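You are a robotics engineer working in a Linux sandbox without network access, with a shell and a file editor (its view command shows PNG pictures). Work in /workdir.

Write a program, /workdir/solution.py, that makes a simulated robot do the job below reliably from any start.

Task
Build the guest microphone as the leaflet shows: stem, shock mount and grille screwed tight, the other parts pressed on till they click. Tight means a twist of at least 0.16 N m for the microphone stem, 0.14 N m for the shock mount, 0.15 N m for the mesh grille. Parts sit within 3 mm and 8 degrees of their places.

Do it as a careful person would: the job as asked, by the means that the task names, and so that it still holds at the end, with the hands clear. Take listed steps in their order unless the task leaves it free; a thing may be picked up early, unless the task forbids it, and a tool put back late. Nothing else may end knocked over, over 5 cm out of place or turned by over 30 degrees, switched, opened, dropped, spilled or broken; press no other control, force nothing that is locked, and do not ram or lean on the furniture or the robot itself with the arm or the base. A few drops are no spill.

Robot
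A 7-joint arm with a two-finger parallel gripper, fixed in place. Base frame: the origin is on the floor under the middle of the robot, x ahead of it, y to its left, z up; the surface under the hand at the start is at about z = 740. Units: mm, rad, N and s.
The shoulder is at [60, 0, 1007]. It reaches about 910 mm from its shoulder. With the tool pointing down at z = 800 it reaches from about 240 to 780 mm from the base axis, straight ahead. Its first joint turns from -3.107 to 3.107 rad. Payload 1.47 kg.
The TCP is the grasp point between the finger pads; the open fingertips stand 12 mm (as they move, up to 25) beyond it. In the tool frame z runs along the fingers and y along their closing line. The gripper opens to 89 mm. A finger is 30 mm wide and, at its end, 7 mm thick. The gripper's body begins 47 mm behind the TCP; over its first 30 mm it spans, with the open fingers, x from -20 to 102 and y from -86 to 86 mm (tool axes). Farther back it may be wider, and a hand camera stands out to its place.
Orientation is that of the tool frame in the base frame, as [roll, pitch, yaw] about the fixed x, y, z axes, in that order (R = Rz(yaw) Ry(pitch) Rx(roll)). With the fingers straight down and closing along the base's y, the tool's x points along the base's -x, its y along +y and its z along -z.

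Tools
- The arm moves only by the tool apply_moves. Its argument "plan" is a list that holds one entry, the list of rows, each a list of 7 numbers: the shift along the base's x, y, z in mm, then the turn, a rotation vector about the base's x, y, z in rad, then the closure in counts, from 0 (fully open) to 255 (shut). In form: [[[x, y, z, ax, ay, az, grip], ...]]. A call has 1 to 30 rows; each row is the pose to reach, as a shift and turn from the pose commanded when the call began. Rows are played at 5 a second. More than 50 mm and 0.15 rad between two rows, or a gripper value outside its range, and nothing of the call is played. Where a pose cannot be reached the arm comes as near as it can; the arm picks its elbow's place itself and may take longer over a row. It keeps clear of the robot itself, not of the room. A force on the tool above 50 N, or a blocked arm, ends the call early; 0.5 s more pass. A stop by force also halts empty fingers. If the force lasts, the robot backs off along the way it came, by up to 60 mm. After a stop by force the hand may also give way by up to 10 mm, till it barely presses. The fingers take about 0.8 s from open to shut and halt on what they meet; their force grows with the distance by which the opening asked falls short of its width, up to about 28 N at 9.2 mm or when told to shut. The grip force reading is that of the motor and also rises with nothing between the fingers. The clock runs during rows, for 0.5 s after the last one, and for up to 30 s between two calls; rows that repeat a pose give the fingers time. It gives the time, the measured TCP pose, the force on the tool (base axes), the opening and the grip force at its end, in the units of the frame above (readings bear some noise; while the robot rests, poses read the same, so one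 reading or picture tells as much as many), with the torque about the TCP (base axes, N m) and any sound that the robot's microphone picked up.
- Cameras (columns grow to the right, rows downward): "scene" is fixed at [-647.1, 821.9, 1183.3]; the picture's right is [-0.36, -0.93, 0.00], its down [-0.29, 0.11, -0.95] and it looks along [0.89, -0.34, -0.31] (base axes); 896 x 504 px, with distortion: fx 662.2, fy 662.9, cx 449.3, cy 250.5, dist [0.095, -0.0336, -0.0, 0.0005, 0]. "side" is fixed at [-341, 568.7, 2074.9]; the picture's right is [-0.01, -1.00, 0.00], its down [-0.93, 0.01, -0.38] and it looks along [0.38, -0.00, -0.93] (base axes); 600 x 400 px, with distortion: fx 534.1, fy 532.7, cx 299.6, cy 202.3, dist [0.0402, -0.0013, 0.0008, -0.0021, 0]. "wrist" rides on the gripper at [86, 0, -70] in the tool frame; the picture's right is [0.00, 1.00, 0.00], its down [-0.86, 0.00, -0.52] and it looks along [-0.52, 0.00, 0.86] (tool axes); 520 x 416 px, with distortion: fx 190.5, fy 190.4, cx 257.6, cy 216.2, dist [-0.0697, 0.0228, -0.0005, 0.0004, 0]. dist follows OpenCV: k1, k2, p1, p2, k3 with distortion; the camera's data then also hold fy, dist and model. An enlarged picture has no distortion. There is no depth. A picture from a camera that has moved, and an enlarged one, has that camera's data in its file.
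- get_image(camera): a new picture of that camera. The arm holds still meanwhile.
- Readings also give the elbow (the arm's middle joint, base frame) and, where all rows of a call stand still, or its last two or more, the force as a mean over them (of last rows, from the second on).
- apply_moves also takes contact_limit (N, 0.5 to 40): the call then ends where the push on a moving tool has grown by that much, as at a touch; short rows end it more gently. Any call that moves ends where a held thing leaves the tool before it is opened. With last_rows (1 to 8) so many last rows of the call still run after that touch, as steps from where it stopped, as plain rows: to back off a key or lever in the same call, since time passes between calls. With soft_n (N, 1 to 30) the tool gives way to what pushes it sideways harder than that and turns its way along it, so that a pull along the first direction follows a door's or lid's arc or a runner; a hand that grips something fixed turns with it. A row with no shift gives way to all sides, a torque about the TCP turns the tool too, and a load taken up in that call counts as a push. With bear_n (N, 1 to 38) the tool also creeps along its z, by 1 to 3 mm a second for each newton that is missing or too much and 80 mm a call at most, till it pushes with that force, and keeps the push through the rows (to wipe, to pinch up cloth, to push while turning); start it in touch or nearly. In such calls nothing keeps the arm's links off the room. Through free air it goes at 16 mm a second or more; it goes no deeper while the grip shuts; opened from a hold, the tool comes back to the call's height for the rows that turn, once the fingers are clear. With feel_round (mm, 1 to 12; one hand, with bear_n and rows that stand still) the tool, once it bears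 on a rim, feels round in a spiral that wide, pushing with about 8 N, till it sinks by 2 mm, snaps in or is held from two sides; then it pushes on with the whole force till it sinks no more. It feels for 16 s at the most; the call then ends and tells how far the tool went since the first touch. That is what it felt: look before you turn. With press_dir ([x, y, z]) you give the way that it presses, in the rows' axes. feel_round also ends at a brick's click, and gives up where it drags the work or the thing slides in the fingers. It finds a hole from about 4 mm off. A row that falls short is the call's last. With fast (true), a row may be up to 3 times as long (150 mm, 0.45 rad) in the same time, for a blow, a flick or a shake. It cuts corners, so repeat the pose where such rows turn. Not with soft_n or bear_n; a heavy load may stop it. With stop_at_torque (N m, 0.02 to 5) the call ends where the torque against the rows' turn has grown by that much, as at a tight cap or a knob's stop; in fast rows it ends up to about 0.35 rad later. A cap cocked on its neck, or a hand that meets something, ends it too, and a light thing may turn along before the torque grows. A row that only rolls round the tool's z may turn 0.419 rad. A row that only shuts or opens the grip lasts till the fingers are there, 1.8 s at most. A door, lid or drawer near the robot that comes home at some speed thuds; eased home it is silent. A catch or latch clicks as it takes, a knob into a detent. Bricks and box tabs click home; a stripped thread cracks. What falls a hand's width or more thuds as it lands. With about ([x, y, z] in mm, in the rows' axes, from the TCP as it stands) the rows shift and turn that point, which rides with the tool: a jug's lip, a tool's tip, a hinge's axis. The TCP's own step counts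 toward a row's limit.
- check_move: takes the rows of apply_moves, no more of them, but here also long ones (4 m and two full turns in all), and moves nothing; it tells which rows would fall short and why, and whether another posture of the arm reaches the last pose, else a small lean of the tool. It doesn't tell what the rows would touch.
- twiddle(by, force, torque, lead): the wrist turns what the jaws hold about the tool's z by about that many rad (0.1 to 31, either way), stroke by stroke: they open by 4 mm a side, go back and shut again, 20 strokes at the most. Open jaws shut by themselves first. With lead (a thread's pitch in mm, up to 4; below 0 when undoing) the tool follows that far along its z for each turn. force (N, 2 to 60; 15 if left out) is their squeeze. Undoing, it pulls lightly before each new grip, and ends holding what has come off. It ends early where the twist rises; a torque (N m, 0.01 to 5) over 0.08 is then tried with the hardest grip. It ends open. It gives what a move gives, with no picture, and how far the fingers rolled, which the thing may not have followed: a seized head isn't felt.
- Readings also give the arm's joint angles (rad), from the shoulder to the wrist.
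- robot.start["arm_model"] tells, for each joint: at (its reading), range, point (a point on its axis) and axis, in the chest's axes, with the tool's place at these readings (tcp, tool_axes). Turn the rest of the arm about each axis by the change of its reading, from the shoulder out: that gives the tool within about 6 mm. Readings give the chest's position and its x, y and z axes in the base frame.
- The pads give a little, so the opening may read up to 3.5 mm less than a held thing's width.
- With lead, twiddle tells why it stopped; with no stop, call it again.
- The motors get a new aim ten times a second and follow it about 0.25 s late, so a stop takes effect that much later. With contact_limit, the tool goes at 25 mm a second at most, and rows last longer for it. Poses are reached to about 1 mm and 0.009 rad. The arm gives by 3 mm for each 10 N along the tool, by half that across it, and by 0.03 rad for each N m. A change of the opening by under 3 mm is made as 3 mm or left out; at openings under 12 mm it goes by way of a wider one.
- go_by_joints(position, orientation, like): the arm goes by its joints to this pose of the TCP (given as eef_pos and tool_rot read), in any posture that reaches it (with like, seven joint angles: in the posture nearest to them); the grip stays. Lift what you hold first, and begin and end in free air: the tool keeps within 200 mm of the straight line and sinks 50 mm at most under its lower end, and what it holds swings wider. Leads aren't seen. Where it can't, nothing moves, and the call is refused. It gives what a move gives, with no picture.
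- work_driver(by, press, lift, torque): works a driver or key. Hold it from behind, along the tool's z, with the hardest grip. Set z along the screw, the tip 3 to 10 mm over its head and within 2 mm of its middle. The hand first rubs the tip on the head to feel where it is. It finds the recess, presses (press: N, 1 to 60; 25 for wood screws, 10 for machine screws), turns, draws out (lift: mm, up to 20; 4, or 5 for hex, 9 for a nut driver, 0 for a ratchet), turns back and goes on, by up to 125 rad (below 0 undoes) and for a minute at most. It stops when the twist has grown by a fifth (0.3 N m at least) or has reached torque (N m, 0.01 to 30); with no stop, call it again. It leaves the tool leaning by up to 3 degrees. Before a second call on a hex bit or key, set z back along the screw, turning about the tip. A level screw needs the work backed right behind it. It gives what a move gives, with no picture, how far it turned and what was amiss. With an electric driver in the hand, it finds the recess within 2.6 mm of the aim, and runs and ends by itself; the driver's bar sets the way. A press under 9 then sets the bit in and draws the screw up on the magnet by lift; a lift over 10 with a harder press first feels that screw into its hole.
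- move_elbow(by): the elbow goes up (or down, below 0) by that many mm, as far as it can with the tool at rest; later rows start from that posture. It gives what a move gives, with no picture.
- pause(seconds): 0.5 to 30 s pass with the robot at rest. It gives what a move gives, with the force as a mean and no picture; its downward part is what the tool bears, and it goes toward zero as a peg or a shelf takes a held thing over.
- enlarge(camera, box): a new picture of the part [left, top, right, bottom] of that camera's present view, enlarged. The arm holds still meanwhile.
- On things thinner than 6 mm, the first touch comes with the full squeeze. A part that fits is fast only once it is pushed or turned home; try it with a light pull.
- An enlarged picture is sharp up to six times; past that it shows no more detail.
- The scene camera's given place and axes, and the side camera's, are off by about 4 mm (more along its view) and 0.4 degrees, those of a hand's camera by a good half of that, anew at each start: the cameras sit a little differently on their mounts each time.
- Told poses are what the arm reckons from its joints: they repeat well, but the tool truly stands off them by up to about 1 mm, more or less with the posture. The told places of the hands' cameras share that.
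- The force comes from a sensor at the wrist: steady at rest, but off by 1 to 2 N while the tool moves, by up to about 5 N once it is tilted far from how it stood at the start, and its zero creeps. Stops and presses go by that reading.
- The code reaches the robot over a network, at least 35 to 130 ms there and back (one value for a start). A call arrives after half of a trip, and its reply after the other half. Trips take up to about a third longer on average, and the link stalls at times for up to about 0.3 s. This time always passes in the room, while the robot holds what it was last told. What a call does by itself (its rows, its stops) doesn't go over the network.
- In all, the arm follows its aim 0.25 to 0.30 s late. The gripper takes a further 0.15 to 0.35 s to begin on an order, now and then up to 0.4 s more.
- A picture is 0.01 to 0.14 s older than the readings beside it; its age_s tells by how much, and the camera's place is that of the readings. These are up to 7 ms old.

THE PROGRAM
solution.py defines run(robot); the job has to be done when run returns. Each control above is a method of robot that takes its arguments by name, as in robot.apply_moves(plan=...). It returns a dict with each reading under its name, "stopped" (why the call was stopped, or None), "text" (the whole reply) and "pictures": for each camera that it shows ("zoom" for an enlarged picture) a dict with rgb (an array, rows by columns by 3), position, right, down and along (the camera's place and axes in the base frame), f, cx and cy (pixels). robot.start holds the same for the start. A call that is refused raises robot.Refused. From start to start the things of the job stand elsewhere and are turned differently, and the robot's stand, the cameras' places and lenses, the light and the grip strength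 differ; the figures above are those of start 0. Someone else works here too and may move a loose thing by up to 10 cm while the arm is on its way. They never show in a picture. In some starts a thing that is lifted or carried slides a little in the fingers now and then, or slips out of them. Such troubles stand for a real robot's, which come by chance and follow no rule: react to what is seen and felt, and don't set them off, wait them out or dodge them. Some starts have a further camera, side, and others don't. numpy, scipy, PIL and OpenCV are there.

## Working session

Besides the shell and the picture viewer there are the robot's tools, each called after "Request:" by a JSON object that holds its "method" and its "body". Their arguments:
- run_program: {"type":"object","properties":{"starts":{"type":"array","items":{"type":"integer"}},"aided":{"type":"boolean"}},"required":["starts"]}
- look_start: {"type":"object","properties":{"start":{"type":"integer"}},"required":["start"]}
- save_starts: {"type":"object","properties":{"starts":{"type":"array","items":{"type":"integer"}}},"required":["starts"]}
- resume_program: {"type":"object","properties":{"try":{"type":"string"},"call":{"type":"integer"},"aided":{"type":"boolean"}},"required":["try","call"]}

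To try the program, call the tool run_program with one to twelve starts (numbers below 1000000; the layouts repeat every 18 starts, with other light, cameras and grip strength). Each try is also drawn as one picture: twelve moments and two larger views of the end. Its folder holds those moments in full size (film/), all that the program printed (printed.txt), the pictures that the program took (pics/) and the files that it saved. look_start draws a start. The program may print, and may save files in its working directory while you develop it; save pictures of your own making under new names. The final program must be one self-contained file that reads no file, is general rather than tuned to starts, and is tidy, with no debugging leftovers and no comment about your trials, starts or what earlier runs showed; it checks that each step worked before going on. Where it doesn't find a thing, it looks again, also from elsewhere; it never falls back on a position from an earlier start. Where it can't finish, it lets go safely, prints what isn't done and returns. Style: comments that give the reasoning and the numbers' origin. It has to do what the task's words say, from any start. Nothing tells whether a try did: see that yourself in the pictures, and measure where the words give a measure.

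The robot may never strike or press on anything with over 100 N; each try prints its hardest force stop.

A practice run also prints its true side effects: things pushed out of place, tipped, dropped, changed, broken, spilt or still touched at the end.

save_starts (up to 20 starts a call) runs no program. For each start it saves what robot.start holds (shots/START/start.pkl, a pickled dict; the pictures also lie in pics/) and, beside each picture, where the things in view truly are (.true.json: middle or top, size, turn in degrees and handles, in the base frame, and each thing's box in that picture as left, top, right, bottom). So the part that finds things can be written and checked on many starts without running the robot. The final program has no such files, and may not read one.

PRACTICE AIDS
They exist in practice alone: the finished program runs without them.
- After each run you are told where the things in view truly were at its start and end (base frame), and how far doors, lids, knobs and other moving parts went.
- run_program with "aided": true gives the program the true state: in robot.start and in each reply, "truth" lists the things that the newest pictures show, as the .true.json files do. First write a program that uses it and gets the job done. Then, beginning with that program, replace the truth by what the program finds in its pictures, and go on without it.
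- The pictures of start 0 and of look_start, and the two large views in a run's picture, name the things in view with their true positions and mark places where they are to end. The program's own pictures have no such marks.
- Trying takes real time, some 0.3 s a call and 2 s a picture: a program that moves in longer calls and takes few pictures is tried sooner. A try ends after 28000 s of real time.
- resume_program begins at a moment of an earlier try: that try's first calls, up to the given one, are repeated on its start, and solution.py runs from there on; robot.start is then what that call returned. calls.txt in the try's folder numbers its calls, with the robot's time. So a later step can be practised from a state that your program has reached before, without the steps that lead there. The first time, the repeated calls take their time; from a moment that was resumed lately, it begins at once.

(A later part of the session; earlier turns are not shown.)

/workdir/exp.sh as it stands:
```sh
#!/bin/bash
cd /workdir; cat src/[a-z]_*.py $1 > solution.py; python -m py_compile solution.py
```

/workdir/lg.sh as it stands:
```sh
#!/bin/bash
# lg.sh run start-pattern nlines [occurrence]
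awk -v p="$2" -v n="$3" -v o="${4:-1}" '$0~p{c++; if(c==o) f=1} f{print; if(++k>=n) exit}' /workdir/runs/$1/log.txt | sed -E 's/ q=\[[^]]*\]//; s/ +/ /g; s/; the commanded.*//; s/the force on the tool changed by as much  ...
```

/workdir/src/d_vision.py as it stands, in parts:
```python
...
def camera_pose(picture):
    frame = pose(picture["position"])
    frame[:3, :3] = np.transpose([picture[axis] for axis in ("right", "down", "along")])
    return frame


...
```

View /workdir/v/m.jpg

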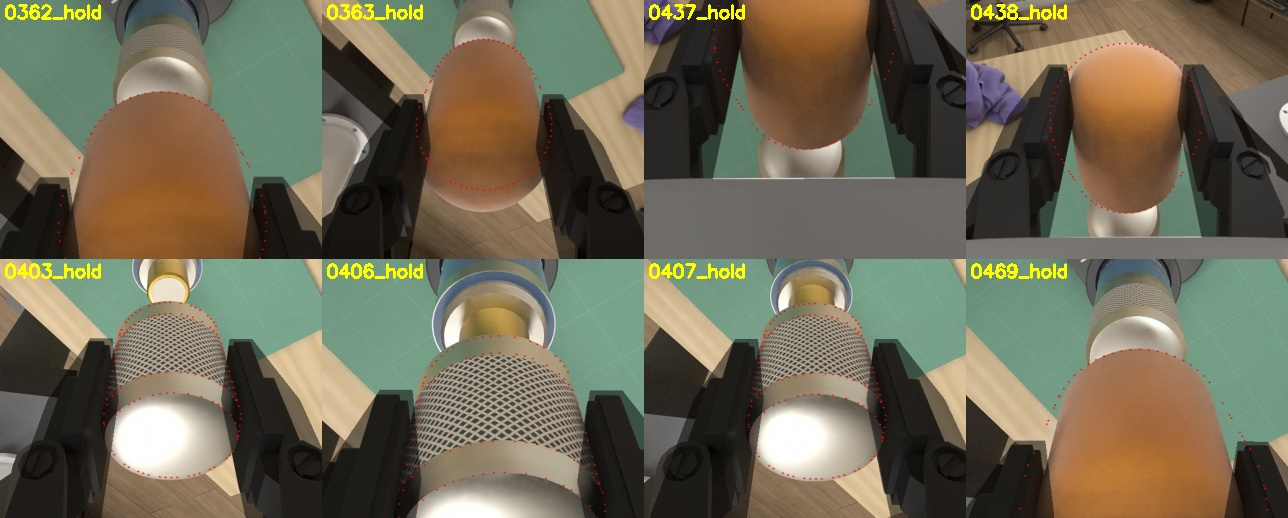

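```bash
cd /workdir; W=200 ./lg.sh 024_start7 "^approach microphone stem" 75 | grep -vE "^advance|SETBACK in advance|^pick|^inspect| spot |^ = " | sed -n 2,62p
```

```text
 #43 t=86.3 n=1 [0 0 0 0 0 0 186.24] -> [-29.7, 599.8, 871.0] w=24.0 F=[0.2, 0.2, -0.2] Mz=0.0 
 #45 t=90.7 n=18 [101.49 33.3 -24.46 0.01 0.22 -0.87 186.24] -> [72.1, 633.0, 846.7] w=24.0 F=[0.2, 0.5, 0.0] Mz=0.02 
 approach slant=90 lean=12 hold=[-38 0 19.99]
 check True 0.47 pic 46 stem c=[53.3 639.8 758.8] tilt=94.7 err=[-0.7 -0.2 -0.2] true tilt=96
 #47 t=92.1 n=3 [-1.56 0.98 -9.96 0 0 0 186.24] -> [70.1, 633.9, 836.8] w=24.0 F=[0.3, 0.2, -0.1] Mz=0.0 
 #48 t=94.9 n=3 [-9.64 5.34 -52.85 0.01 0 0 186.24] {'contact_limit': 3.5} -> [60.6, 639.5, 784.7] w=24.0 F=[0.2, 0.2, 0.2] Mz=0.0 
 #49 t=96.2 n=3 [-1.27 0.33 -6.61 -0.01 0 0.01 186.24] {'contact_limit': 3.5} -> [59.6, 639.9, 776.8] w=24.0 F=[0.1, 0.2, -0.1] Mz=0.01 
 #50 t=97.8 n=1 [0 0 0 0 0 0 255.] -> [59.5, 639.9, 778.2] w=16.1 F=[0.1, 0.4, 0.2] Mz=0.0 
 #51 t=99.4 n=4 [0 0 6 0 0 0 255.] {'contact_limit': 6} -> [59.5, 640.1, 783.8] w=16.1 F=[0.1, 0.5, -1.6] Mz=0.01 
 #52 t=101.4 n=2 [0 -0.2 34.4 0 0 0 255 ] {'contact_limit': 8} -> [59.4, 640.0, 818.1] w=16.1 F=[0.2, 0.6, -2.0] Mz=0.01 
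insert stem cpu=36
 #54 t=108.4 n=30 [175.88 -94.12 40.06 0.27 -1.7 -0.82 255 ] -> [235.3, 546.0, 858.5] w=16.1 F=[-0.1, 0.4, -2.1] Mz=-0.03 
 hold True H0=0.48 H1=0.54 pic 55 moved [0.04 0.08 -0.01 0 -0.08 0 ] stem c=[255 542 855.3] tilt=0.4 err=[0 0 0.3] true tilt=1 tool err [0.3 0 0 ]
 check True 0.78 pic 57 foot c=[235.3 562 763 ] tilt=0.0 err=[-1.7 0 0 ] true tilt=0 yaw=-44.9/-45.0
 check True 0.73 pic 55 foot c=[235.1 562 763 ] tilt=0.0 err=[-1.9 0 0 ] true tilt=0 yaw=-44.9/-45.0
 #58 t=110.4 n=3 [-0.13 0.17 -33.4 0 -0.01 0 255 ] -> [234.6, 545.8, 824.2] w=16.1 F=[-0.2, 0.2, -1.9] Mz=0.0 
 hold True H0=0.47 H1=0.56 pic 59 moved [0.35 -0.12 0.31 0 -0.06 -0.03] stem c=[254.7 541.9 821.5] tilt=0.0 err=[0.7 -0.1 0.5] true tilt=1 tool err [0.5 0 0.8]
 check True 0.53 pic 59 foot c=[235.1 562.1 763 ] tilt=0.0 err=[-1.9 0.1 0 ] true tilt=0 yaw=-44.9/-45.0
 #61 t=112.1 n=3 [0.2 0.48 -8.47 0 0 0 255 ] -> [236.0, 546.8, 817.9] w=16.1 F=[1.0, -0.6, 2.2] Mz=0.05 
 #62 t=113.5 n=3 [-1.2 -0.52 -2.17 0 -0.01 0 255 ] -> [236.0, 546.7, 817.8] w=16.1 F=[1.5, -0.3, 6.8] Mz=-0.06 
 #63 t=114.8 n=14 [-1.2 -0.42 -20.07 -0.01 -0.01 0 255 ] {'contact_limit': 3.5} -> [235.8, 546.6, 818.1] w=16.1 F=[1.2, 0.5, 1.9] Mz=-0.08 stopped in row 4: TOUCH
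 #64 t=123.1 n=3 [0 0 0 0 0 0 255.] {'bear_n': 8, 'feel_round': 4} -> [232.2, 544.8, 812.0] w=16.1 F=[-0.7, 0.6, -0.2] Mz=-0.02 stopped in row 3: it sank and bears again, or is held from two sides
 #65 t=125.3 n=8 [0 0 0 0 0 0 255.] {'soft_n': 1} -> [232.2, 544.8, 812.0] w=16.1 F=[-0.1, 0.6, -0.4] Mz=-0.06 
SETBACK in insert: it did not go on
back_off cpu=38
 #66 t=126.8 n=4 [0 0 6 0 0 0 255.] {'contact_limit': 6} -> [232.0, 544.5, 817.7] w=16.1 F=[-0.3, 0.6, -2.5] Mz=-0.07 
 #67 t=128.8 n=2 [0.2 0.3 34.3 0 0 0 255 ] {'contact_limit': 8} -> [232.3, 544.9, 852.6] w=16.1 F=[0.0, 0.4, -2.4] Mz=-0.04 
insert stem cpu=38
 #69 t=130.0 n=1 [0] {'by': 80} -> [232.4, 544.9, 852.3] w=16.1 F=[0.0, 0.4, -2.4] Mz=-0.03 
 #70 t=132.4 n=9 [2.4 1.38 5.43 0.02 0.04 -0.05 255 ] -> [234.8, 546.4, 856.9] w=16.1 F=[-0.1, 0.4, -2.3] Mz=-0.03 
 hold True H0=0.51 H1=0.54 pic 71 moved [-0.05 0.1 -0.11 0 -0.09 0.01] stem c=[254.9 542.5 854.2] tilt=0.3 err=[0.9 -0.5 0.2] true tilt=0 tool err [0.2 0.3 1 ]
 check True 0.75 pic 73 foot c=[235.3 561.9 763 ] tilt=0.0 err=[-1.7 -0.1 0 ] true tilt=0 yaw=-44.9/-45.0
 check True 0.72 pic 71 foot c=[235.1 561.9 763 ] tilt=0.0 err=[-1.9 -0.1 0 ] true tilt=0 yaw=-44.9/-45.0
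 #74 t=134.4 n=3 [0.03 -0.3 -32.15 0 0 0 255 ] -> [234.5, 546.4, 824.8] w=16.1 F=[-0.1, 0.6, -2.4] Mz=-0.06 
 hold True H0=0.47 H1=0.53 pic 75 moved [-0.15 0.07 -0.2 0 -0.09 0.01] stem c=[254.4 542.2 821.8] tilt=0.5 err=[0.4 -0.8 -0.2] true tilt=1 tool err [-0.2 0.7 0.5]
 check True 0.51 pic 75 foot c=[235 562 763.] tilt=0.0 err=[-2 0 0.] true tilt=0 yaw=-44.9/-45.0
 #77 t=136.2 n=3 [0.43 -0.12 -8.93 -0.01 -0.01 0.01 255 ] -> [236.3, 546.0, 818.2] w=16.1 F=[0.6, -1.0, 2.0] Mz=0.08 
 #78 t=137.5 n=3 [-1.37 0.28 -2.33 0 -0.01 -0.01 255 ] -> [236.4, 546.0, 818.0] w=16.1 F=[1.1, -5.8, 8.3] Mz=0.4 
 #79 t=138.8 n=14 [-1.47 0.28 -20.13 0 -0.01 -0.01 255 ] {'contact_limit': 3.5} -> [235.9, 545.9, 818.4] w=16.1 F=[0.3, -1.9, 1.4] Mz=0.11 stopped in row 4: TOUCH
 #80 t=155.9 n=3 [0 0 0 0 0 0 255.] {'bear_n': 8, 'feel_round': 4} -> [239.9, 544.6, 812.8] w=16.1 F=[3.2, 1.4, 3.9] Mz=0.57 
 #81 t=158.1 n=8 [0 0 0 0 0 0 255.] {'soft_n': 1} -> [239.7, 544.7, 812.3] w=16.1 F=[3.5, 4.3, 2.7] Mz=-0.3 
SETBACK in insert: it did not go on
back_off cpu=39
 #82 t=159.5 n=4 [0 0 6 0 0 0 255.] {'contact_limit': 6} -> [239.6, 544.6, 812.4] w=16.1 F=[2.7, 2.2, -0.2] Mz=0.33 stopped in row 4: TOUCH
 #83 t=161.6 n=1 [0 0 0 0 0 0 174.49] -> [239.8, 544.7, 812.3] w=28.1 F=[-0.1, 0.4, -0.5] Mz=-0.03 
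 #84 t=164.0 n=3 [-43.6 10.54 3.62 0 0 0 174.49] {'contact_limit': 10} -> [193.5, 553.4, 816.1] w=28.1 F=[0.0, 0.3, -0.8] Mz=-0.03 
 #86 t=165.2 n=1 [0] {'by': 80} -> [193.6, 553.4, 816.2] w=28.1 F=[0.1, 0.2, -0.5] Mz=0.0 
 #87 t=170.9 n=25 [74.84 -30.78 97.39 0.91 1.24 -0.63 174.49] -> [268.2, 522.8, 913.2] w=28.1 F=[0.3, 0.5, -0.3] Mz=0.01 
 #90 t=174.0 n=11 [-48.89 97.9 7.21 0 0 1.05 174.49] -> [219.4, 620.8, 920.6] w=28.1 F=[0.3, 0.5, -0.4] Mz=0.02 
 #93 t=177.4 n=12 [-86.45 -159.33 -38.36 0.27 -0.39 1.03 174.49] -> [133.1, 461.1, 882.2] w=28.1 F=[0.5, 0.6, -0.1] Mz=0.02 
 inspect False 0.65 stem c=[259.1 539.8 808 ] tilt=4.8 err=[3.1 -3.2 5 ] true tilt=0
survey cpu=41
 #96 t=181.4 n=8 [-88.8 149.04 177.8 -0.31 -0.01 0.21 174.49] -> [43.8, 609.9, 1059.8] w=28.1 F=[0.6, 0.6, -0.2] Mz=0.01 
 #100 t=183.6 n=6 [120.92 -119.75 0.2 0 0 0 174.49] -> [165.3, 490.5, 1059.8] w=28.1 F=[0.4, 0.6, -0.3] Mz=-0.01 
 #104 t=186.0 n=7 [-0.58 -0.35 0.2 0.36 -0.36 0 174.49] -> [164.1, 489.6, 1060.9] w=28.1 F=[0.3, 0.8, -0.4] Mz=-0.02 
 #108 t=188.4 n=7 [121.05 -119.44 -0.9 -0.36 0.36 0.01 174.49] -> [285.6, 370.6, 1059.6] w=28.1 F=[0.3, 0.7, -0.3] Mz=-0.01 
```

```bash
cd /workdir; W=200 ./lg.sh 024_start7 "^approach microphone body" 28 | grep -vE "^advance|SETBACK in advance|^pick|^inspect| spot |^ = " | sed -n 4,26p; echo; W=200 ./lg.sh 024_start5 "^approach microphone capsule" 18 | grep -vE "^advance|SETBACK in advance|^pick|^inspect| spot |^ = "; grep -h "hold True" runs/024_start*/log.txt | grep -v foam | sed -E 's/ +/ /g; s/microphone //; s/c=\[[^]]*\]//; s/ err=\[[^]]*\]//; s/pic [0-9]+//' | awk '{k=$0; sub(/.*\] [a-z]/,"",k)} {print}' | awk '{split($3,a,"="); split($4,b,"="); if (b[2]-a[2]>0.06 || a[2]<0.4) print}' | cut -c1-170
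```

```text
 approach slant=65 lean=28 hold=[-52.57 0 36.19]
 check True 0.64 pic 264 body c=[124.9 431.4 767 ] tilt=90.7 err=[-1.1 -0.6 0 ] true tilt=90
 #265 t=450.1 n=3 [4.1 3.33 -9.22 0 0.01 0 88.82] -> [98.7, 397.8, 830.0] w=57.6 F=[-0.6, 0.4, 0.4] Mz=-0.04 
 #266 t=452.8 n=3 [16.67 17.85 -47.52 0 0 0 88.82] {'contact_limit': 3.5} -> [115.2, 416.0, 782.5] w=57.6 F=[-0.5, 0.6, 0.5] Mz=-0.05 
 #267 t=454.1 n=3 [2.11 1.69 -5.32 0 0 0 88.82] {'contact_limit': 3.5} -> [116.9, 417.6, 776.7] w=57.6 F=[-0.4, 0.9, 0.3] Mz=-0.06 
 #268 t=455.9 n=1 [0 0 0 0 0 0 255.] -> [117.3, 417.7, 777.5] w=42.0 F=[-0.4, 0.6, 0.6] Mz=-0.05 
 #269 t=457.3 n=4 [0 0 6 0 0 0 255.] {'contact_limit': 6} -> [117.4, 417.5, 782.3] w=42.0 F=[-0.4, 0.5, -2.1] Mz=-0.05 
 #270 t=459.4 n=2 [-0.1 0.2 35.2 0.01 0 0 255 ] {'contact_limit': 8} -> [117.2, 417.9, 818.9] w=13.2 F=[-0.4, 0.7, 0.3] Mz=-0.05 stopped in row 2: the held thing left the tool
SETBACK in pick: it slipped out of the fingers
back_off cpu=64
 #271 t=460.6 n=1 [0 0 0 0 0 0 182.8] -> [117.2, 417.9, 819.0] w=24.7 F=[-0.3, 0.5, 0.4] Mz=-0.04 
 #272 t=463.1 n=3 [-14.53 -15.61 39.63 0 0 0 182.8 ] {'contact_limit': 10} -> [102.3, 401.9, 858.2] w=24.7 F=[-0.3, 0.6, 0.2] Mz=-0.04 
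 #274 t=465.7 n=9 [-7.98 63.08 102.01 0.22 0.47 -0.59 182.8 ] -> [95.4, 465.1, 960.4] w=24.7 F=[-0.3, 0.8, 0.5] Mz=-0.03 
 #277 t=469.1 n=12 [104.8 24.97 -25.5 -0.33 0.34 -1.03 182.8 ] -> [199.4, 490.7, 934.8] w=24.7 F=[-0.7, 0.5, 0.3] Mz=0.0 
 #280 t=473.2 n=16 [1.22 -131.63 -36.12 0.44 0.23 -1.54 182.8 ] -> [200.7, 358.9, 899.0] w=24.7 F=[-0.3, 0.8, 0.5] Mz=-0.03 
 inspect True 1.30 body c=[142.5 417.7 766.6] tilt=90.5 err=[-1.5 -0.3 -0.4] true tilt=90
approach body cpu=66
 #282 t=475.9 n=1 [0 0 0 0 0 0 88.82] -> [200.8, 359.0, 899.0] w=58.1 F=[-0.3, 0.9, 0.6] Mz=-0.04 
 #284 t=480.9 n=21 [-86.78 9.02 -32.02 -0.6 -0.83 2.12 88.82] -> [113.6, 367.8, 866.8] w=58.1 F=[-0.2, 0.9, 0.3] Mz=-0.04 
 #285 t=484.4 n=14 [-16.99 15.26 -26.38 -0.36 -0.45 0.96 88.82] -> [96.2, 383.3, 840.9] w=58.1 F=[-0.4, 0.8, 0.6] Mz=-0.07 
 approach slant=65 lean=34 hold=[-52.57 0 43.19]

approach capsule cpu=46
 #234 t=371.5 n=1 [0 0 0 0 0 0 143.26] -> [376.7, 312.8, 847.8] w=39.3 F=[0.4, -0.1, -0.1] Mz=0.01 
 #236 t=375.3 n=15 [-71.16 47.67 -2.7 -0.02 -0.01 0.51 143.26] -> [306.2, 360.2, 844.4] w=39.3 F=[0.3, 0.3, -0.4] Mz=0.01 
 approach slant=0 lean=1 hold=[0 0 28.94]
 check True 0.76 pic 237 capsule c=[306.4 358.9 757.2] tilt=1.0 err=[-1.6 0.9 0.2] true tilt=0
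 TRUTH capsule [308.0, 358.0, 757.0] -> [254.0, 407.0, 757.0] tilt 0 at #238
 #238 t=376.6 n=3 [-0.49 -0.15 -9.29 0 0.01 0 143.26] -> [305.6, 360.5, 834.8] w=39.3 F=[0.2, 0.0, 0.0] Mz=0.02 
 #239 t=379.4 n=3 [0.57 -1.26 -53.68 0 0 0 143.26] {'contact_limit': 3.5} -> [306.3, 358.6, 781.8] w=39.3 F=[0.0, 0.3, -0.1] Mz=0.01 
 #240 t=380.6 n=3 [-0.07 0.55 -6.68 0 0 0 143.26] {'contact_limit': 3.5} -> [305.4, 359.6, 775.0] w=39.3 F=[0.7, -0.2, -0.3] Mz=0.01 
 #241 t=382.3 n=1 [0 0 0 0 0 0 255.] -> [306.6, 359.9, 774.8] w=0.0 F=[0.5, -0.1, -0.1] Mz=0.01 
SETBACK in pick: the fingers closed to 0 mm instead of on it
back_off cpu=46
 #242 t=383.7 n=1 [0 0 0 0 0 0 220.62] -> [306.6, 360.0, 774.8] w=12.0 F=[0.4, 0.0, -0.3] Mz=0.01 
 #243 t=386.1 n=3 [-0.61 0.58 44.99 0 0 0 220.62] {'contact_limit': 10} -> [305.3, 360.4, 820.0] w=12.0 F=[0.2, 0.0, -0.3] Mz=-0.01 
 #245 t=388.7 n=9 [-1.85 3.79 19.4 0.01 0.01 0.01 220.62] -> [303.4, 364.5, 839.0] w=12.0 F=[0.4, -0.2, 0.0] Mz=0.02 
 hold True H0=0.60 H1=0.81  moved [-0.31 -0.45 2.64 -0. 1.96 0. ] shock mount  tilt=2.0 true tilt=2 tool err [ 1.7 -0.8 -1.1]
 hold True H0=0.68 H1=0.82  moved [ 1.8 0.37 -1.11 0.03 0.55 -0. ] shock mount  tilt=0.3 true tilt=1 tool err [ 2.6 0.7 -1.8]
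 hold True H0=0.71 H1=0.85  moved [ 1.73 0.47 -1.51 0.01 0.05 0. ] capsule  tilt=0.5 true tilt=1 tool err [ 1.8 0.3 -0.8]
 hold True H0=0.59 H1=0.68  moved [-0.24 -0.3 -0.34 0. -0.37 0. ] stem  tilt=0.5 true tilt=2 tool err [ 0.4 -0.1 0.6]
 hold True H0=0.61 H1=0.69  moved [ 0.16 0.06 0.08 0.02 -0.16 0.03] stem  tilt=0.1 true tilt=2 tool err [ 1.8 -0.4 -0.7]
 hold True H0=0.73 H1=0.80  moved [-0.14 0.29 -0.11 0.08 -0.2 0. ] shock mount  tilt=0.3 true tilt=1 tool err [0.6 0.1 0.4]
 hold True H0=0.51 H1=0.59  moved [ 0.23 0.14 0.23 -0. -0.02 -0. ] mesh grille  tilt=0.3 true tilt=0 tool err [-0.6 0.3 1. ]
 hold True H0=0.68 H1=0.79  moved [ 0.54 0.03 0.83 0. -0.68 0. ] shock mount  tilt=0.3 true tilt=2 tool err [ 0.9 -0.6 -0.7]
 hold True H0=0.49 H1=0.56  moved [ 0.34 -0. 0.28 0. -0.08 0. ] stem  tilt=0.1 true tilt=1 tool err [0.7 1.1 0.6]
 hold True H0=0.77 H1=0.87  moved [-0.05 0.06 -0.06 0.01 -0. 0. ] capsule  tilt=0.2 true tilt=0 tool err [-1.4 0.7 -0.4]
 hold True H0=0.74 H1=0.84  moved [-0.04 0.19 -0.05 0.01 0. -0. ] capsule  tilt=0.4 true tilt=1 tool err [-0.8 -0.1 0.2]
 hold True H0=0.48 H1=0.54  moved [ 0.04 0.08 -0.01 -0. -0.08 0. ] stem  tilt=0.4 true tilt=1 tool err [ 0.3 -0. 0. ]
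 hold True H0=0.47 H1=0.56  moved [ 0.35 -0.12 0.31 -0. -0.06 -0.03] stem  tilt=0.0 true tilt=1 tool err [ 0.5 -0. 0.8]
 hold True H0=0.47 H1=0.53  moved [-0.15 0.07 -0.2 -0. -0.09 0.01] stem  tilt=0.5 true tilt=1 tool err [-0.2 0.7 0.5]
 hold True H0=0.74 H1=0.80  moved [ 0.05 0.25 0.12 0.02 -0.29 0. ] shock mount  tilt=0.7 true tilt=0 tool err [-1.1 0.3 0.1]
 hold True H0=0.78 H1=0.88  moved [ 0.12 0.08 0.12 -0. -0.08 -0. ] capsule  tilt=0.3 true tilt=1 tool err [-1.5 0.6 0.6]
 hold True H0=0.74 H1=0.80  moved [-0.27 -0.09 -0.27 -0. -0. -0. ] capsule  tilt=0.2 true tilt=1 tool err [-1.5 0.3 0.6]
 hold True H0=0.51 H1=0.61  moved [ 0.32 -0.23 0.31 -0.02 0.01 -0. ] mesh grille  tilt=0.3 true tilt=1 tool err [ 0.2 -1.5 1. ]
 hold True H0=0.49 H1=0.62  moved [-0.3 -0.2 -0.31 -0.02 -0.01 -0. ] mesh grille  tilt=0.4 true tilt=0 tool err [ 0.2 -1.2 0.6]
 hold True H0=0.64 H1=0.81  moved [ 1.83 0.14 -1.4 0. -0.1 -0. ] shock mount  tilt=0.4 true tilt=1 tool err [ 2.4 0.3 -1.2]
```

```bash
cd /workdir; grep -n "" runs/024_start7/calls.txt | sed -n '72,82p' | cut -c1-170; cat > x1.py <<'E'
def run(robot):
    s=robot.start
    print(s['eef_pos'],s['tool_rot'],s['force'],s['moment'],s['joint angles'])
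    r=robot.pause(seconds=1); print(r['text'])
    p=robot.get_image(camera='scene')['pictures']['scene']
    l=(np.array(s['eef_pos'])+(-70,15,-20)-p['position'])@camera_pose(p)[:3,:3]; u=np.array([p['cx'],p['cy']])+p['f']*l[:2]/l[2]
    r=robot.enlarge(camera='scene',box=[float(x) for x in(u[0]-160,u[1]-90,u[0]+160,u[1]+90)])
    cv2.imwrite('a.jpg',(255*(r['pictures']['zoom']['rgb'][:,:,::-1]/255)**.6).astype(np.uint8))
E
./exp.sh x1.py
```

```text
72:72 132.6 s enlarge
73:73 132.9 s enlarge
74:74 134.4 s apply_moves
75:75 134.5 s enlarge
76:76 134.6 s enlarge
77:77 136.2 s apply_moves
78:78 137.5 s apply_moves
79:79 138.8 s apply_moves
80:80 155.9 s apply_moves
81:81 158.1 s apply_moves
82:82 159.5 s apply_moves
```

```bash
cd /workdir; wc -l src/*.py; cat mk.sh exp.sh lg.sh; cat x1.py; cat src/a_geometry.py src/b_things.py
```

```text
  108 src/a_geometry.py
  313 src/b_things.py
  321 src/c_arm.py
  304 src/d_vision.py
  285 src/e_eyes.py
  414 src/f_job.py
 1745 total
#!/bin/bash
# mk.sh dev|final
cd /workdir
if [ "$1" = final ]; then cat src/0_head.py src/[a-z]_*.py > solution.py; else cat src/[a-z]_*.py harness.py > solution.py; fi
python -m py_compile solution.py
#!/bin/bash
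cd /workdir; cat src/[a-z]_*.py $1 > solution.py; python -m py_compile solution.py
#!/bin/bash
# lg.sh run start-pattern nlines [occurrence]
awk -v p="$2" -v n="$3" -v o="${4:-1}" '$0~p{c++; if(c==o) f=1} f{print; if(++k>=n) exit}' /workdir/runs/$1/log.txt | sed -E 's/ q=\[[^]]*\]//; s/ +/ /g; s/; the commanded.*//; s/the force on the tool changed by as much as was asked/TOUCH/; s/\[ /[/g; s/\. / /g; s/-0 /0 /g; s/microphone //g' | cut -c1-${W:-190}
def run(robot):
    s=robot.start
    print(s['eef_pos'],s['tool_rot'],s['force'],s['moment'],s['joint angles'])
    r=robot.pause(seconds=1); print(r['text'])
    p=robot.get_image(camera='scene')['pictures']['scene']
    l=(np.array(s['eef_pos'])+(-70,15,-20)-p['position'])@camera_pose(p)[:3,:3]; u=np.array([p['cx'],p['cy']])+p['f']*l[:2]/l[2]
    r=robot.enlarge(camera='scene',box=[float(x) for x in(u[0]-160,u[1]-90,u[0]+160,u[1]+90)])
    cv2.imwrite('a.jpg',(255*(r['pictures']['zoom']['rgb'][:,:,::-1]/255)**.6).astype(np.uint8))
from contextlib import suppress
from copy import copy
from dataclasses import dataclass
from functools import cached_property
from itertools import product

import cv2
import numpy as np
from numpy.linalg import inv
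from scipy.spatial.transform import Rotation


class Setback(Exception):
    """A step did not work out; the caller may look again and retry."""


class Cramped(Setback):
    """The arm stopped short of the robot's own body."""


class Slipped(Setback):
    """The part has left the fingers."""


# ----------------------------------------------------------------------------------------------
# Poses: 4 x 4 matrices in mm, one or a stack of them
# ----------------------------------------------------------------------------------------------

EX, EY, UP = np.eye(3)


def pose(position=(0, 0, 0), turn=(0, 0, 0)):
    """The pose at a position, turned by a rotation vector."""
    position, turn = np.broadcast_arrays(np.asarray(position, float), np.asarray(turn, float))
    result = np.zeros(position.shape[:-1] + (4, 4))
    matrices = Rotation.from_rotvec(np.array(turn).reshape(-1, 3)).as_matrix()
    result[..., :3, :3] = matrices.reshape(turn.shape + (3,))
    result[..., :3, 3] = position
    result[..., 3, 3] = 1
    return result


def turned(axis, angles):
    return pose(turn=np.multiply.outer(angles, axis))


def shifted(frame, shift):
    return pose(shift) @ frame


def place_of(frame):
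    return frame[..., :3, 3]


def axis_of(frame):
    return frame[..., :3, 2]


def heading_of(frame):
    return np.arctan2(frame[..., 1, 0], frame[..., 0, 0])


def tilt_of(frame):
    return np.arccos(np.clip(frame[..., 2, 2], -1, 1))


def carry(frame, points):
    """Points given in a frame (or in each of a stack of frames), in the frame's parent."""
    return points @ np.swapaxes(frame[..., :3, :3], -1, -2) + frame[..., None, :3, 3]


def step_between(start, end):
    """Shift and rotation vector, in the base's axes, that lead from one pose to another."""
    turn = end[..., :3, :3] @ np.swapaxes(start[..., :3, :3], -1, -2)
    vector = Rotation.from_matrix(turn.reshape(-1, 3, 3)).as_rotvec().reshape(turn.shape[:-1])
    return np.concatenate([place_of(end) - place_of(start), vector], axis=-1)


def stepped(start, step):
    result = pose(turn=step[..., 3:]) @ start
    result[..., :3, 3] = place_of(start) + step[..., :3]
    return result


def length(vectors):
    return np.linalg.norm(vectors, axis=-1)


def unit(vectors):
    return vectors / np.maximum(length(vectors), 1e-9)[..., None]


def wrapped(angles):
    return (angles + np.pi) % (2 * np.pi) - np.pi


def full_circle(count):
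    return np.arange(count) * 2 * np.pi / count


def grid(*axes):
    return np.stack(np.meshgrid(*axes, indexing="ij"), axis=-1).reshape(-1, len(axes))


def midpoints(span, spacing):
    """Evenly spread fractions of a span, about one for each spacing."""
    count = max(1, round(span / spacing))
    return (np.arange(count) + 0.5) / count


# ----------------------------------------------------------------------------------------------
# Shapes: one description serves to see a thing and to keep clear of it
# ----------------------------------------------------------------------------------------------

BOARD, WOOD, STEEL, BLACK, GREY, WHITE, BLUE, GOLD, ORANGE, CAVITY = range(10)


class Loft:
    """A rectangular core (none, for a round thing), swept up z with a changing radius round it.

    The profile lists (radius, height, colour of the surface that ends there), from the middle of
    the underside to the middle of the top. A hole is drawn as a dark disc over its mouth.
    """

    def __init__(self, profile, core=(0, 0), at=(0, 0, 0), turn=(0, 0, 0)):
        self.frame, self.core = pose(at, turn), np.array(core, float)
        self.corners = np.array([(0, profile[0][1])] + [corner[:2] for corner in profile], float)
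        self.colours = [corner[2] for corner in profile]
        self.inner, self.outward = self._ring()
        along = unit(np.diff(self.corners, axis=0))
        self.normals = [self.outward * rise - UP * spread for spread, rise in along]

    def moved(self, shift):
        other = copy(self)
        other.frame = shifted(self.frame, shift)
        return other

    def _ring(self):
        """Points round the core, and the outward direction at each."""
        inner, angles = [], []
        signs = np.array([[1, 1], [-1, 1], [-1, -1], [1, -1], [1, 1]])
        for quarter, (here, onward) in enumerate(zip(signs * self.core, signs[1:] * self.core)):
            side = np.linspace(here, onward, int(length(onward - here) / 2) + 1)[1:]
            inner += [here] * 17 + list(side)
            angles += list(quarter + np.arange(17) / 16) + [quarter + 1] * len(side)
        angles, flat = np.array(angles) * np.pi / 2, np.zeros(len(angles))
        return np.c_[inner, flat], np.c_[np.cos(angles), np.sin(angles), flat]

    def _rim(self, index):
        radius, height = self.corners[index]
        return self.inner * (radius > 0) + self.outward * radius + UP * height

    def _rows(self, band, spacing):
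        low, high = self._rim(band), self._rim(band + 1)
        return [low + (high - low) * t for t in midpoints(length(high - low).max(), spacing)]

    @staticmethod
    def _thinned(row, spacing):
        along = np.append(0, np.cumsum(length(np.diff(row, axis=0))))
        return np.searchsorted(along, midpoints(along[-1], spacing) * along[-1])

    def _placed(self, points, directions, *numbers):
        columns = [carry(self.frame, points)] + [d @ self.frame[:3, :3].T for d in directions]
        return np.column_stack(columns + [np.broadcast_to(n, len(points)) for n in numbers])

    def spots(self, spacing):
        """Surface samples as rows of point, normal, colour and area."""
        for band, colour in enumerate(self.colours):
            rows = self._rows(band, spacing)
            width = length(self._rim(band + 1) - self._rim(band)).mean() / len(rows)
            for row in rows:
                keep = self._thinned(row, spacing)
                area = width * length(np.diff(row, axis=0)).sum() / len(keep)
                yield self._placed(row[keep], [self.normals[band][keep]], colour, area)

    def edges(self, spacing):
        """Edge samples as rows of point, tangent, the two faces' normals, and whether the edge
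        shows as a line when it is not on the outline."""
        for index in range(1, len(self.colours)):
            rim, below, above = self._rim(index), self.normals[index - 1], self.normals[index]
            keep = self._thinned(rim, min(spacing, 0.35 * (self.corners[index, 0] + self.core[0])))
            marked = self.colours[index - 1] != self.colours[index] or below[0] @ above[0] < 0.3
            tangents = np.cross(UP, self.outward[keep])
            yield self._placed(rim[keep], [tangents, below[keep], above[keep]], marked)
        for band, normals in enumerate(self.normals):
            if self.corners[band + 1, 1] - self.corners[band, 1] > 2.5:  # a wall can be an outline
                bends = length(np.roll(normals, -1, axis=0) - normals) > 1e-6
                tangents = unit(self._rim(band + 1) - self._rim(band))[bends]
                faces = [normals[bends], np.roll(normals, -1, axis=0)[bends]]
                for row in self._rows(band, spacing):
                    yield self._placed(row[bends], [tangents, *faces], False)

    def distance(self, points):
        """Distance from the solid, below zero inside it."""
        local = carry(inv(self.frame), points)
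        beyond = np.abs(local[:, :2]) - self.core
        radial = length(np.maximum(beyond, 0)) + np.minimum(beyond.max(1), 0)
        least = np.full(len(points), np.inf)
        for (r0, z0), (r1, z1) in zip(self.corners, self.corners[1:]):
            if z1 > z0:
                height = np.clip(local[:, 2], z0, z1)
                aside = radial - np.interp(height, (z0, z1), (r0, r1))
                over = local[:, 2] - height
                least = np.minimum(least, np.where(over, np.hypot(aside.clip(0), over), aside))
        return least


def block(size, colour, top=None, **placing):
    """A box that stands on its origin."""
    profile = [(0.2, 0, colour), (0.2, size[2], colour), (0, size[2], top or colour)]
    return Loft(profile, core=np.array(size[:2]) / 2 - 0.2, **placing)


def farthest_out(points):
    """The points that stand out in some direction; they span the outline from any side."""
    directions = np.random.default_rng(0).normal(size=(400, 3))
    return np.unique(points[np.argmax(directions @ points.T, axis=1)], axis=0)


class Shape:
    def __init__(self, *lofts, spacing=2.5):
        self.lofts = lofts
        spots = np.concatenate([row for loft in lofts for row in loft.spots(spacing)])
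        outside = spots[:, :3] + 0.3 * spots[:, 3:6]  # leave out what another piece covers
        spots = spots[np.min([loft.distance(outside) for loft in lofts], axis=0) > 0]
        # 300 spots, drawn by area, are enough to score a pose by its colours.
        draw = np.random.default_rng(0).choice(len(spots), 300, p=spots[:, 7] / spots[:, 7].sum())
        self.spots, self.normals = spots[draw, :3], spots[draw, 3:6]
        self.colours = spots[draw, 6].astype(int)
        edges = [np.concatenate(list(loft.edges(spacing))) for loft in lofts]
        self.hulls = [farthest_out(rows[:, :3]) for rows in edges]
        edges = np.concatenate(edges)
        self.edges, self.tangents, self.before, self.after = np.split(edges[:, :12], 4, axis=1)
        self.marked = edges[:, 12] > 0
        self.centre = (self.edges.min(0) + self.edges.max(0)) / 2
        self.radius = length(self.edges - self.centre).max()
        self.extremes = farthest_out(self.edges)

    def distance(self, frame, points, horizon):
        """Distance of points from the shape; beyond the horizon, from the ball round it."""
        local = carry(inv(frame), points.reshape(-1, 3))
        least = length(local - self.centre) - self.radius
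        near = least < horizon
        least[near] = np.min([loft.distance(local[near]) for loft in self.lofts], axis=0)
        return least.reshape(points.shape[:-1])


# ----------------------------------------------------------------------------------------------
# The things. Sizes in mm are measured from close pictures.
# ----------------------------------------------------------------------------------------------

TABLE_Z = 740.0
BOARD_Z = 746.0
BOARD_SIZE = np.array([580.0, 260.0])
STUD_AT = np.array([28.0, 0.0, 0.0])  # on the foot
SOCKET_AT = np.array([-48.0, 0.0, 0.0])

BOARD_SHAPE = Shape(block((*BOARD_SIZE, BOARD_Z - TABLE_Z), BOARD), spacing=8)
HOLDER_SHAPE = Shape(block((32, 40, 16), GREY))
LEAFLET_SHAPE = Shape(block((420, 306, 1), WHITE, at=(0, 76.5, 132.5), turn=EX * np.pi / 3),
                      spacing=8)
FOOT_SHAPE = Shape(
    Loft([(24, 0, BLACK), (26, 4, BLACK), (26, 15, BLACK), (25, 18, BLACK), (0, 18, GREY)],
         core=(54, 26)),
    block((18, 26, 16), BLACK, top=WHITE, at=SOCKET_AT + UP * 18),
    block((4.7, 12.8, 0.05), WHITE, top=BLACK, at=SOCKET_AT + UP * 34),
    Loft([(3.75, 18, STEEL), (3.75, 28, STEEL), (3, 29, STEEL), (0, 29, WHITE)], at=STUD_AT))
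STEM_SHAPE = Shape(Loft([
    (15, 0, STEEL), (15, 19.5, STEEL), (8, 19.5, STEEL), (8, 56, STEEL), (11, 56, STEEL),
    (11, 60, STEEL), (3.75, 60, STEEL), (3.75, 70, STEEL), (0, 70, STEEL)]))
MOUNT_SHAPE = Shape(Loft([
    (15, 0, BLACK), (15, 14, BLACK), (29, 14, BLACK), (29, 43, BLACK), (28, 44, BLACK),
    (23, 44, GREY), (0, 44, BLACK)]))
BODY_SHAPE = Shape(Loft([
    (19, 0, BLUE), (21, 2, BLUE), (21, 34, BLUE), (21, 36, STEEL), (21, 71, BLUE), (21, 80, STEEL),
    (17.5, 80, BLUE), (17.5, 87, STEEL), (3.5, 87, STEEL), (3.5, 95, GOLD), (0, 95, GOLD)]))
CAPSULE_SHAPE = Shape(Loft([
    (4, 0, BLACK), (11, 0, GOLD), (11.5, 0.5, GOLD), (11.5, 21, GOLD), (10.5, 22, GOLD),
    (9, 22, GOLD), (0, 22, WHITE)]), spacing=1.8)
GRILLE_SHAPE = Shape(Loft([
    (18, 0, BLACK), (21, 0, STEEL), (21, 8, STEEL), (21.5, 39, GREY), (19.5, 45, STEEL),
    (0, 46, WHITE)]))
FOAM_SHAPE = Shape(Loft([
    (22, 0, CAVITY), (26.7, 0, ORANGE), (28.7, 2, ORANGE), (28.7, 45, ORANGE), (28, 50, ORANGE),
    (25.7, 54.5, ORANGE), (19, 57.3, ORANGE), (0, 58, ORANGE)]))
SCREEN_SHAPE = Shape(
    block((4, 12, 16), STEEL),
    block((12.5, 16, 26.5), BLACK, at=UP * 16),
    Loft([(2.75, 42.5, STEEL), (2.75, 142, STEEL), (0, 142, STEEL)]),
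    Loft([(35, -4, GREY), (39, -4, BLACK), (40, -3, BLACK), (40, 3, BLACK), (39, 4, BLACK),
          (35, 4, BLACK), (0, 4, GREY)], at=UP * 182, turn=EY * np.pi / 2))


def stances(shape, *turns):
    """The shape turned in these ways, with its middle at the origin."""
    return np.concatenate([np.reshape(turn, (-1, 4, 4)) for turn in turns]) @ pose(-shape.centre)


@dataclass(eq=False)
class Thing:
    name: str
    shape: Shape
    stances: np.ndarray = None  # the ways in which it may be found resting, in the board's axes
    blob: float = 0.0  # radius of the patch of its colours that it makes from above
    shake: tuple = (4, 4, 3, 0.12, 0.12, 0.12)  # how far off (mm, rad) a guess at its pose may be
    pose: np.ndarray = None  # None while its place is not known

    @property
    def centre(self):
        return carry(self.pose, self.shape.centre[None])[0]


@dataclass(eq=False)
class Part(Thing):
    seat: np.ndarray = None  # where the middle of its underside belongs, on the foot
    entry: float = 0.0  # how far over that it first meets what it goes on
    rest: float = 0.0  # how far over it the part comes to rest, till it is screwed or pressed
    width: float = 0.0  # between the pads
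    waist: float = 0.0  # the height on its axis at which the fingers take it
    other_grips: tuple = ()  # more widths and waists, for when it lies awkwardly
    round: bool = True
    twist: float = 0.0  # that makes it tight (N m); none for a part that clicks
    lead: float = 0.0  # of its thread
    crown: float = 0.0  # the height of the face on which fingertips can press it
    pin: float = 0.0  # the room that they leave between them there
    squeeze: float = 0.0  # the opening that holds it; shut for all but the soft foam


def round_part(name, shape, blob, seat, **facts):
    """A part that may stand, lean over an edge of the board, stand on its head or lie."""
    quarters, sixteenths = turned(UP, full_circle(4)), turned(UP, full_circle(16))
    turns = (np.eye(4), quarters @ turned(EY, 0.25), turned(EY, np.pi),
             sixteenths @ turned(EY, np.pi / 2))
    return Part(name, shape, stances(shape, *turns), blob, seat=STUD_AT + UP * seat, **facts)


def make_parts():
    """The parts in the leaflet's order. Pads reach 12 mm past the waist, which leaves the
    fingertips 4 mm or more short of what the part goes on."""
    return [
        round_part("microphone stem", STEM_SHAPE, 18, seat=18, entry=11, rest=4.5, width=30,
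                   waist=16, other_grips=((16, 38),), twist=0.16, lead=1.25),
        round_part("shock mount", MOUNT_SHAPE, 29, seat=78, entry=10, rest=4.5, width=58,
                   waist=24, twist=0.14, lead=1.25),
        round_part("microphone body", BODY_SHAPE, 28, seat=96, entry=26, rest=2, width=42,
                   waist=58, other_grips=((42, 40), (42, 20)), crown=87, pin=16),
        round_part("microphone capsule", CAPSULE_SHAPE, 12, seat=183, entry=8, rest=3, width=23,
                   waist=16, crown=22),
        round_part("mesh grille", GRILLE_SHAPE, 21, seat=176, entry=29, rest=3.5, width=43,
                   waist=26, twist=0.15, lead=1.0),
        round_part("foam cover", FOAM_SHAPE, 29, seat=178.5, entry=43.5, rest=2, width=58,
                   waist=42, crown=58, squeeze=50),
        Part("pop screen", SCREEN_SHAPE, stances(SCREEN_SHAPE, turned(UP, full_circle(24)[:12])),
             18, (4, 4, 0.5, 0.01, 0.01, 0.15), seat=SOCKET_AT + UP * 18.5, entry=15.5, rest=3,
             width=8, waist=206, round=False, crown=222),
    ]


CELL = 4.0  # of the maps from above, which cover all that the arm can reach
MAP_CORNER = np.array([-900.0, -900.0])
MAP = np.pad(grid(*[np.arange(480) * CELL] * 2) + MAP_CORNER, [(0, 0), (0, 1)]).reshape(480, 480, 3)
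CLUTTER_Z = TABLE_Z + 110  # unknown things count as this high; a heap of cloth is about 90


class Room:
    """Where things are believed to be."""

    def __init__(self):
        self.board = Thing("work board", BOARD_SHAPE)
        self.foot = Thing("microphone foot", FOOT_SHAPE)
        self.leaflet = Thing("leaflet", LEAFLET_SHAPE,
                             stances(LEAFLET_SHAPE, turned(UP, np.linspace(-0.6, 0.6, 11))), 0,
                             (15, 15, 0, 0, 0, 0.08))
        self.holder = Thing("pop screen's holder", HOLDER_SHAPE)
        self.parts = make_parts()
        self.built = []  # the parts that are home
        self.clutter = np.full(MAP.shape[:2], 1000.0)  # distance from anything unknown

    def known(self, but=()):
        things = [self.foot, self.leaflet, self.holder, *self.parts]
        return [thing for thing in things if thing.pose is not None and thing not in but]

    def home(self, part):
        return self.foot.pose @ pose(part.seat)

    def place_foot(self, frame):
        self.foot.pose = frame
        for part in self.built:
            part.pose = None if frame is None else self.home(part)

    def assembly(self):
        """The foot with all that is built on it, as one thing to look for."""
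        shape = Shape(*FOOT_SHAPE.lofts,
                      *[loft.moved(part.seat) for part in self.built for loft in part.shape.lofts])
        return Thing(self.foot.name, shape, stances(shape, turned(UP, full_circle(24))), 55,
                     (10, 10, 0, 0, 0, 0.15))

    def on_board(self, points):
        """Points in the board's frame: x along it, y away from the robot."""
        return carry(inv(self.board.pose), points.reshape(-1, 3)).reshape(points.shape)

    def beyond_board(self, points):
        """How far points lie outside the board's edge; below zero over the board."""
        return (np.abs(self.on_board(points)[..., :2]) - BOARD_SIZE / 2).max(-1)

    def height(self, points):
        """Of points over the table or the board."""
        return points[..., 2] - np.where(self.beyond_board(points) < 0, BOARD_Z, TABLE_Z)

    def settled(self, shape, poses):
        """The poses, raised or lowered till the shape rests on the table or the board."""
        return shifted(poses, -self.height(carry(poses, shape.extremes)).min(-1)[..., None] * UP)

    def distance(self, points, ignore=(), horizon=30):
        """Distance of points from the nearest thing that stands on the table or the board."""
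        cells = ((points[..., :2] - MAP_CORNER) / CELL).round().astype(int).clip(0, len(MAP) - 1)
        least = np.hypot(self.clutter[cells[..., 0], cells[..., 1]],
                         (points[..., 2] - CLUTTER_Z).clip(0))
        for thing in self.known(ignore):
            least = np.minimum(least, thing.shape.distance(thing.pose, points, horizon))
        return least
```

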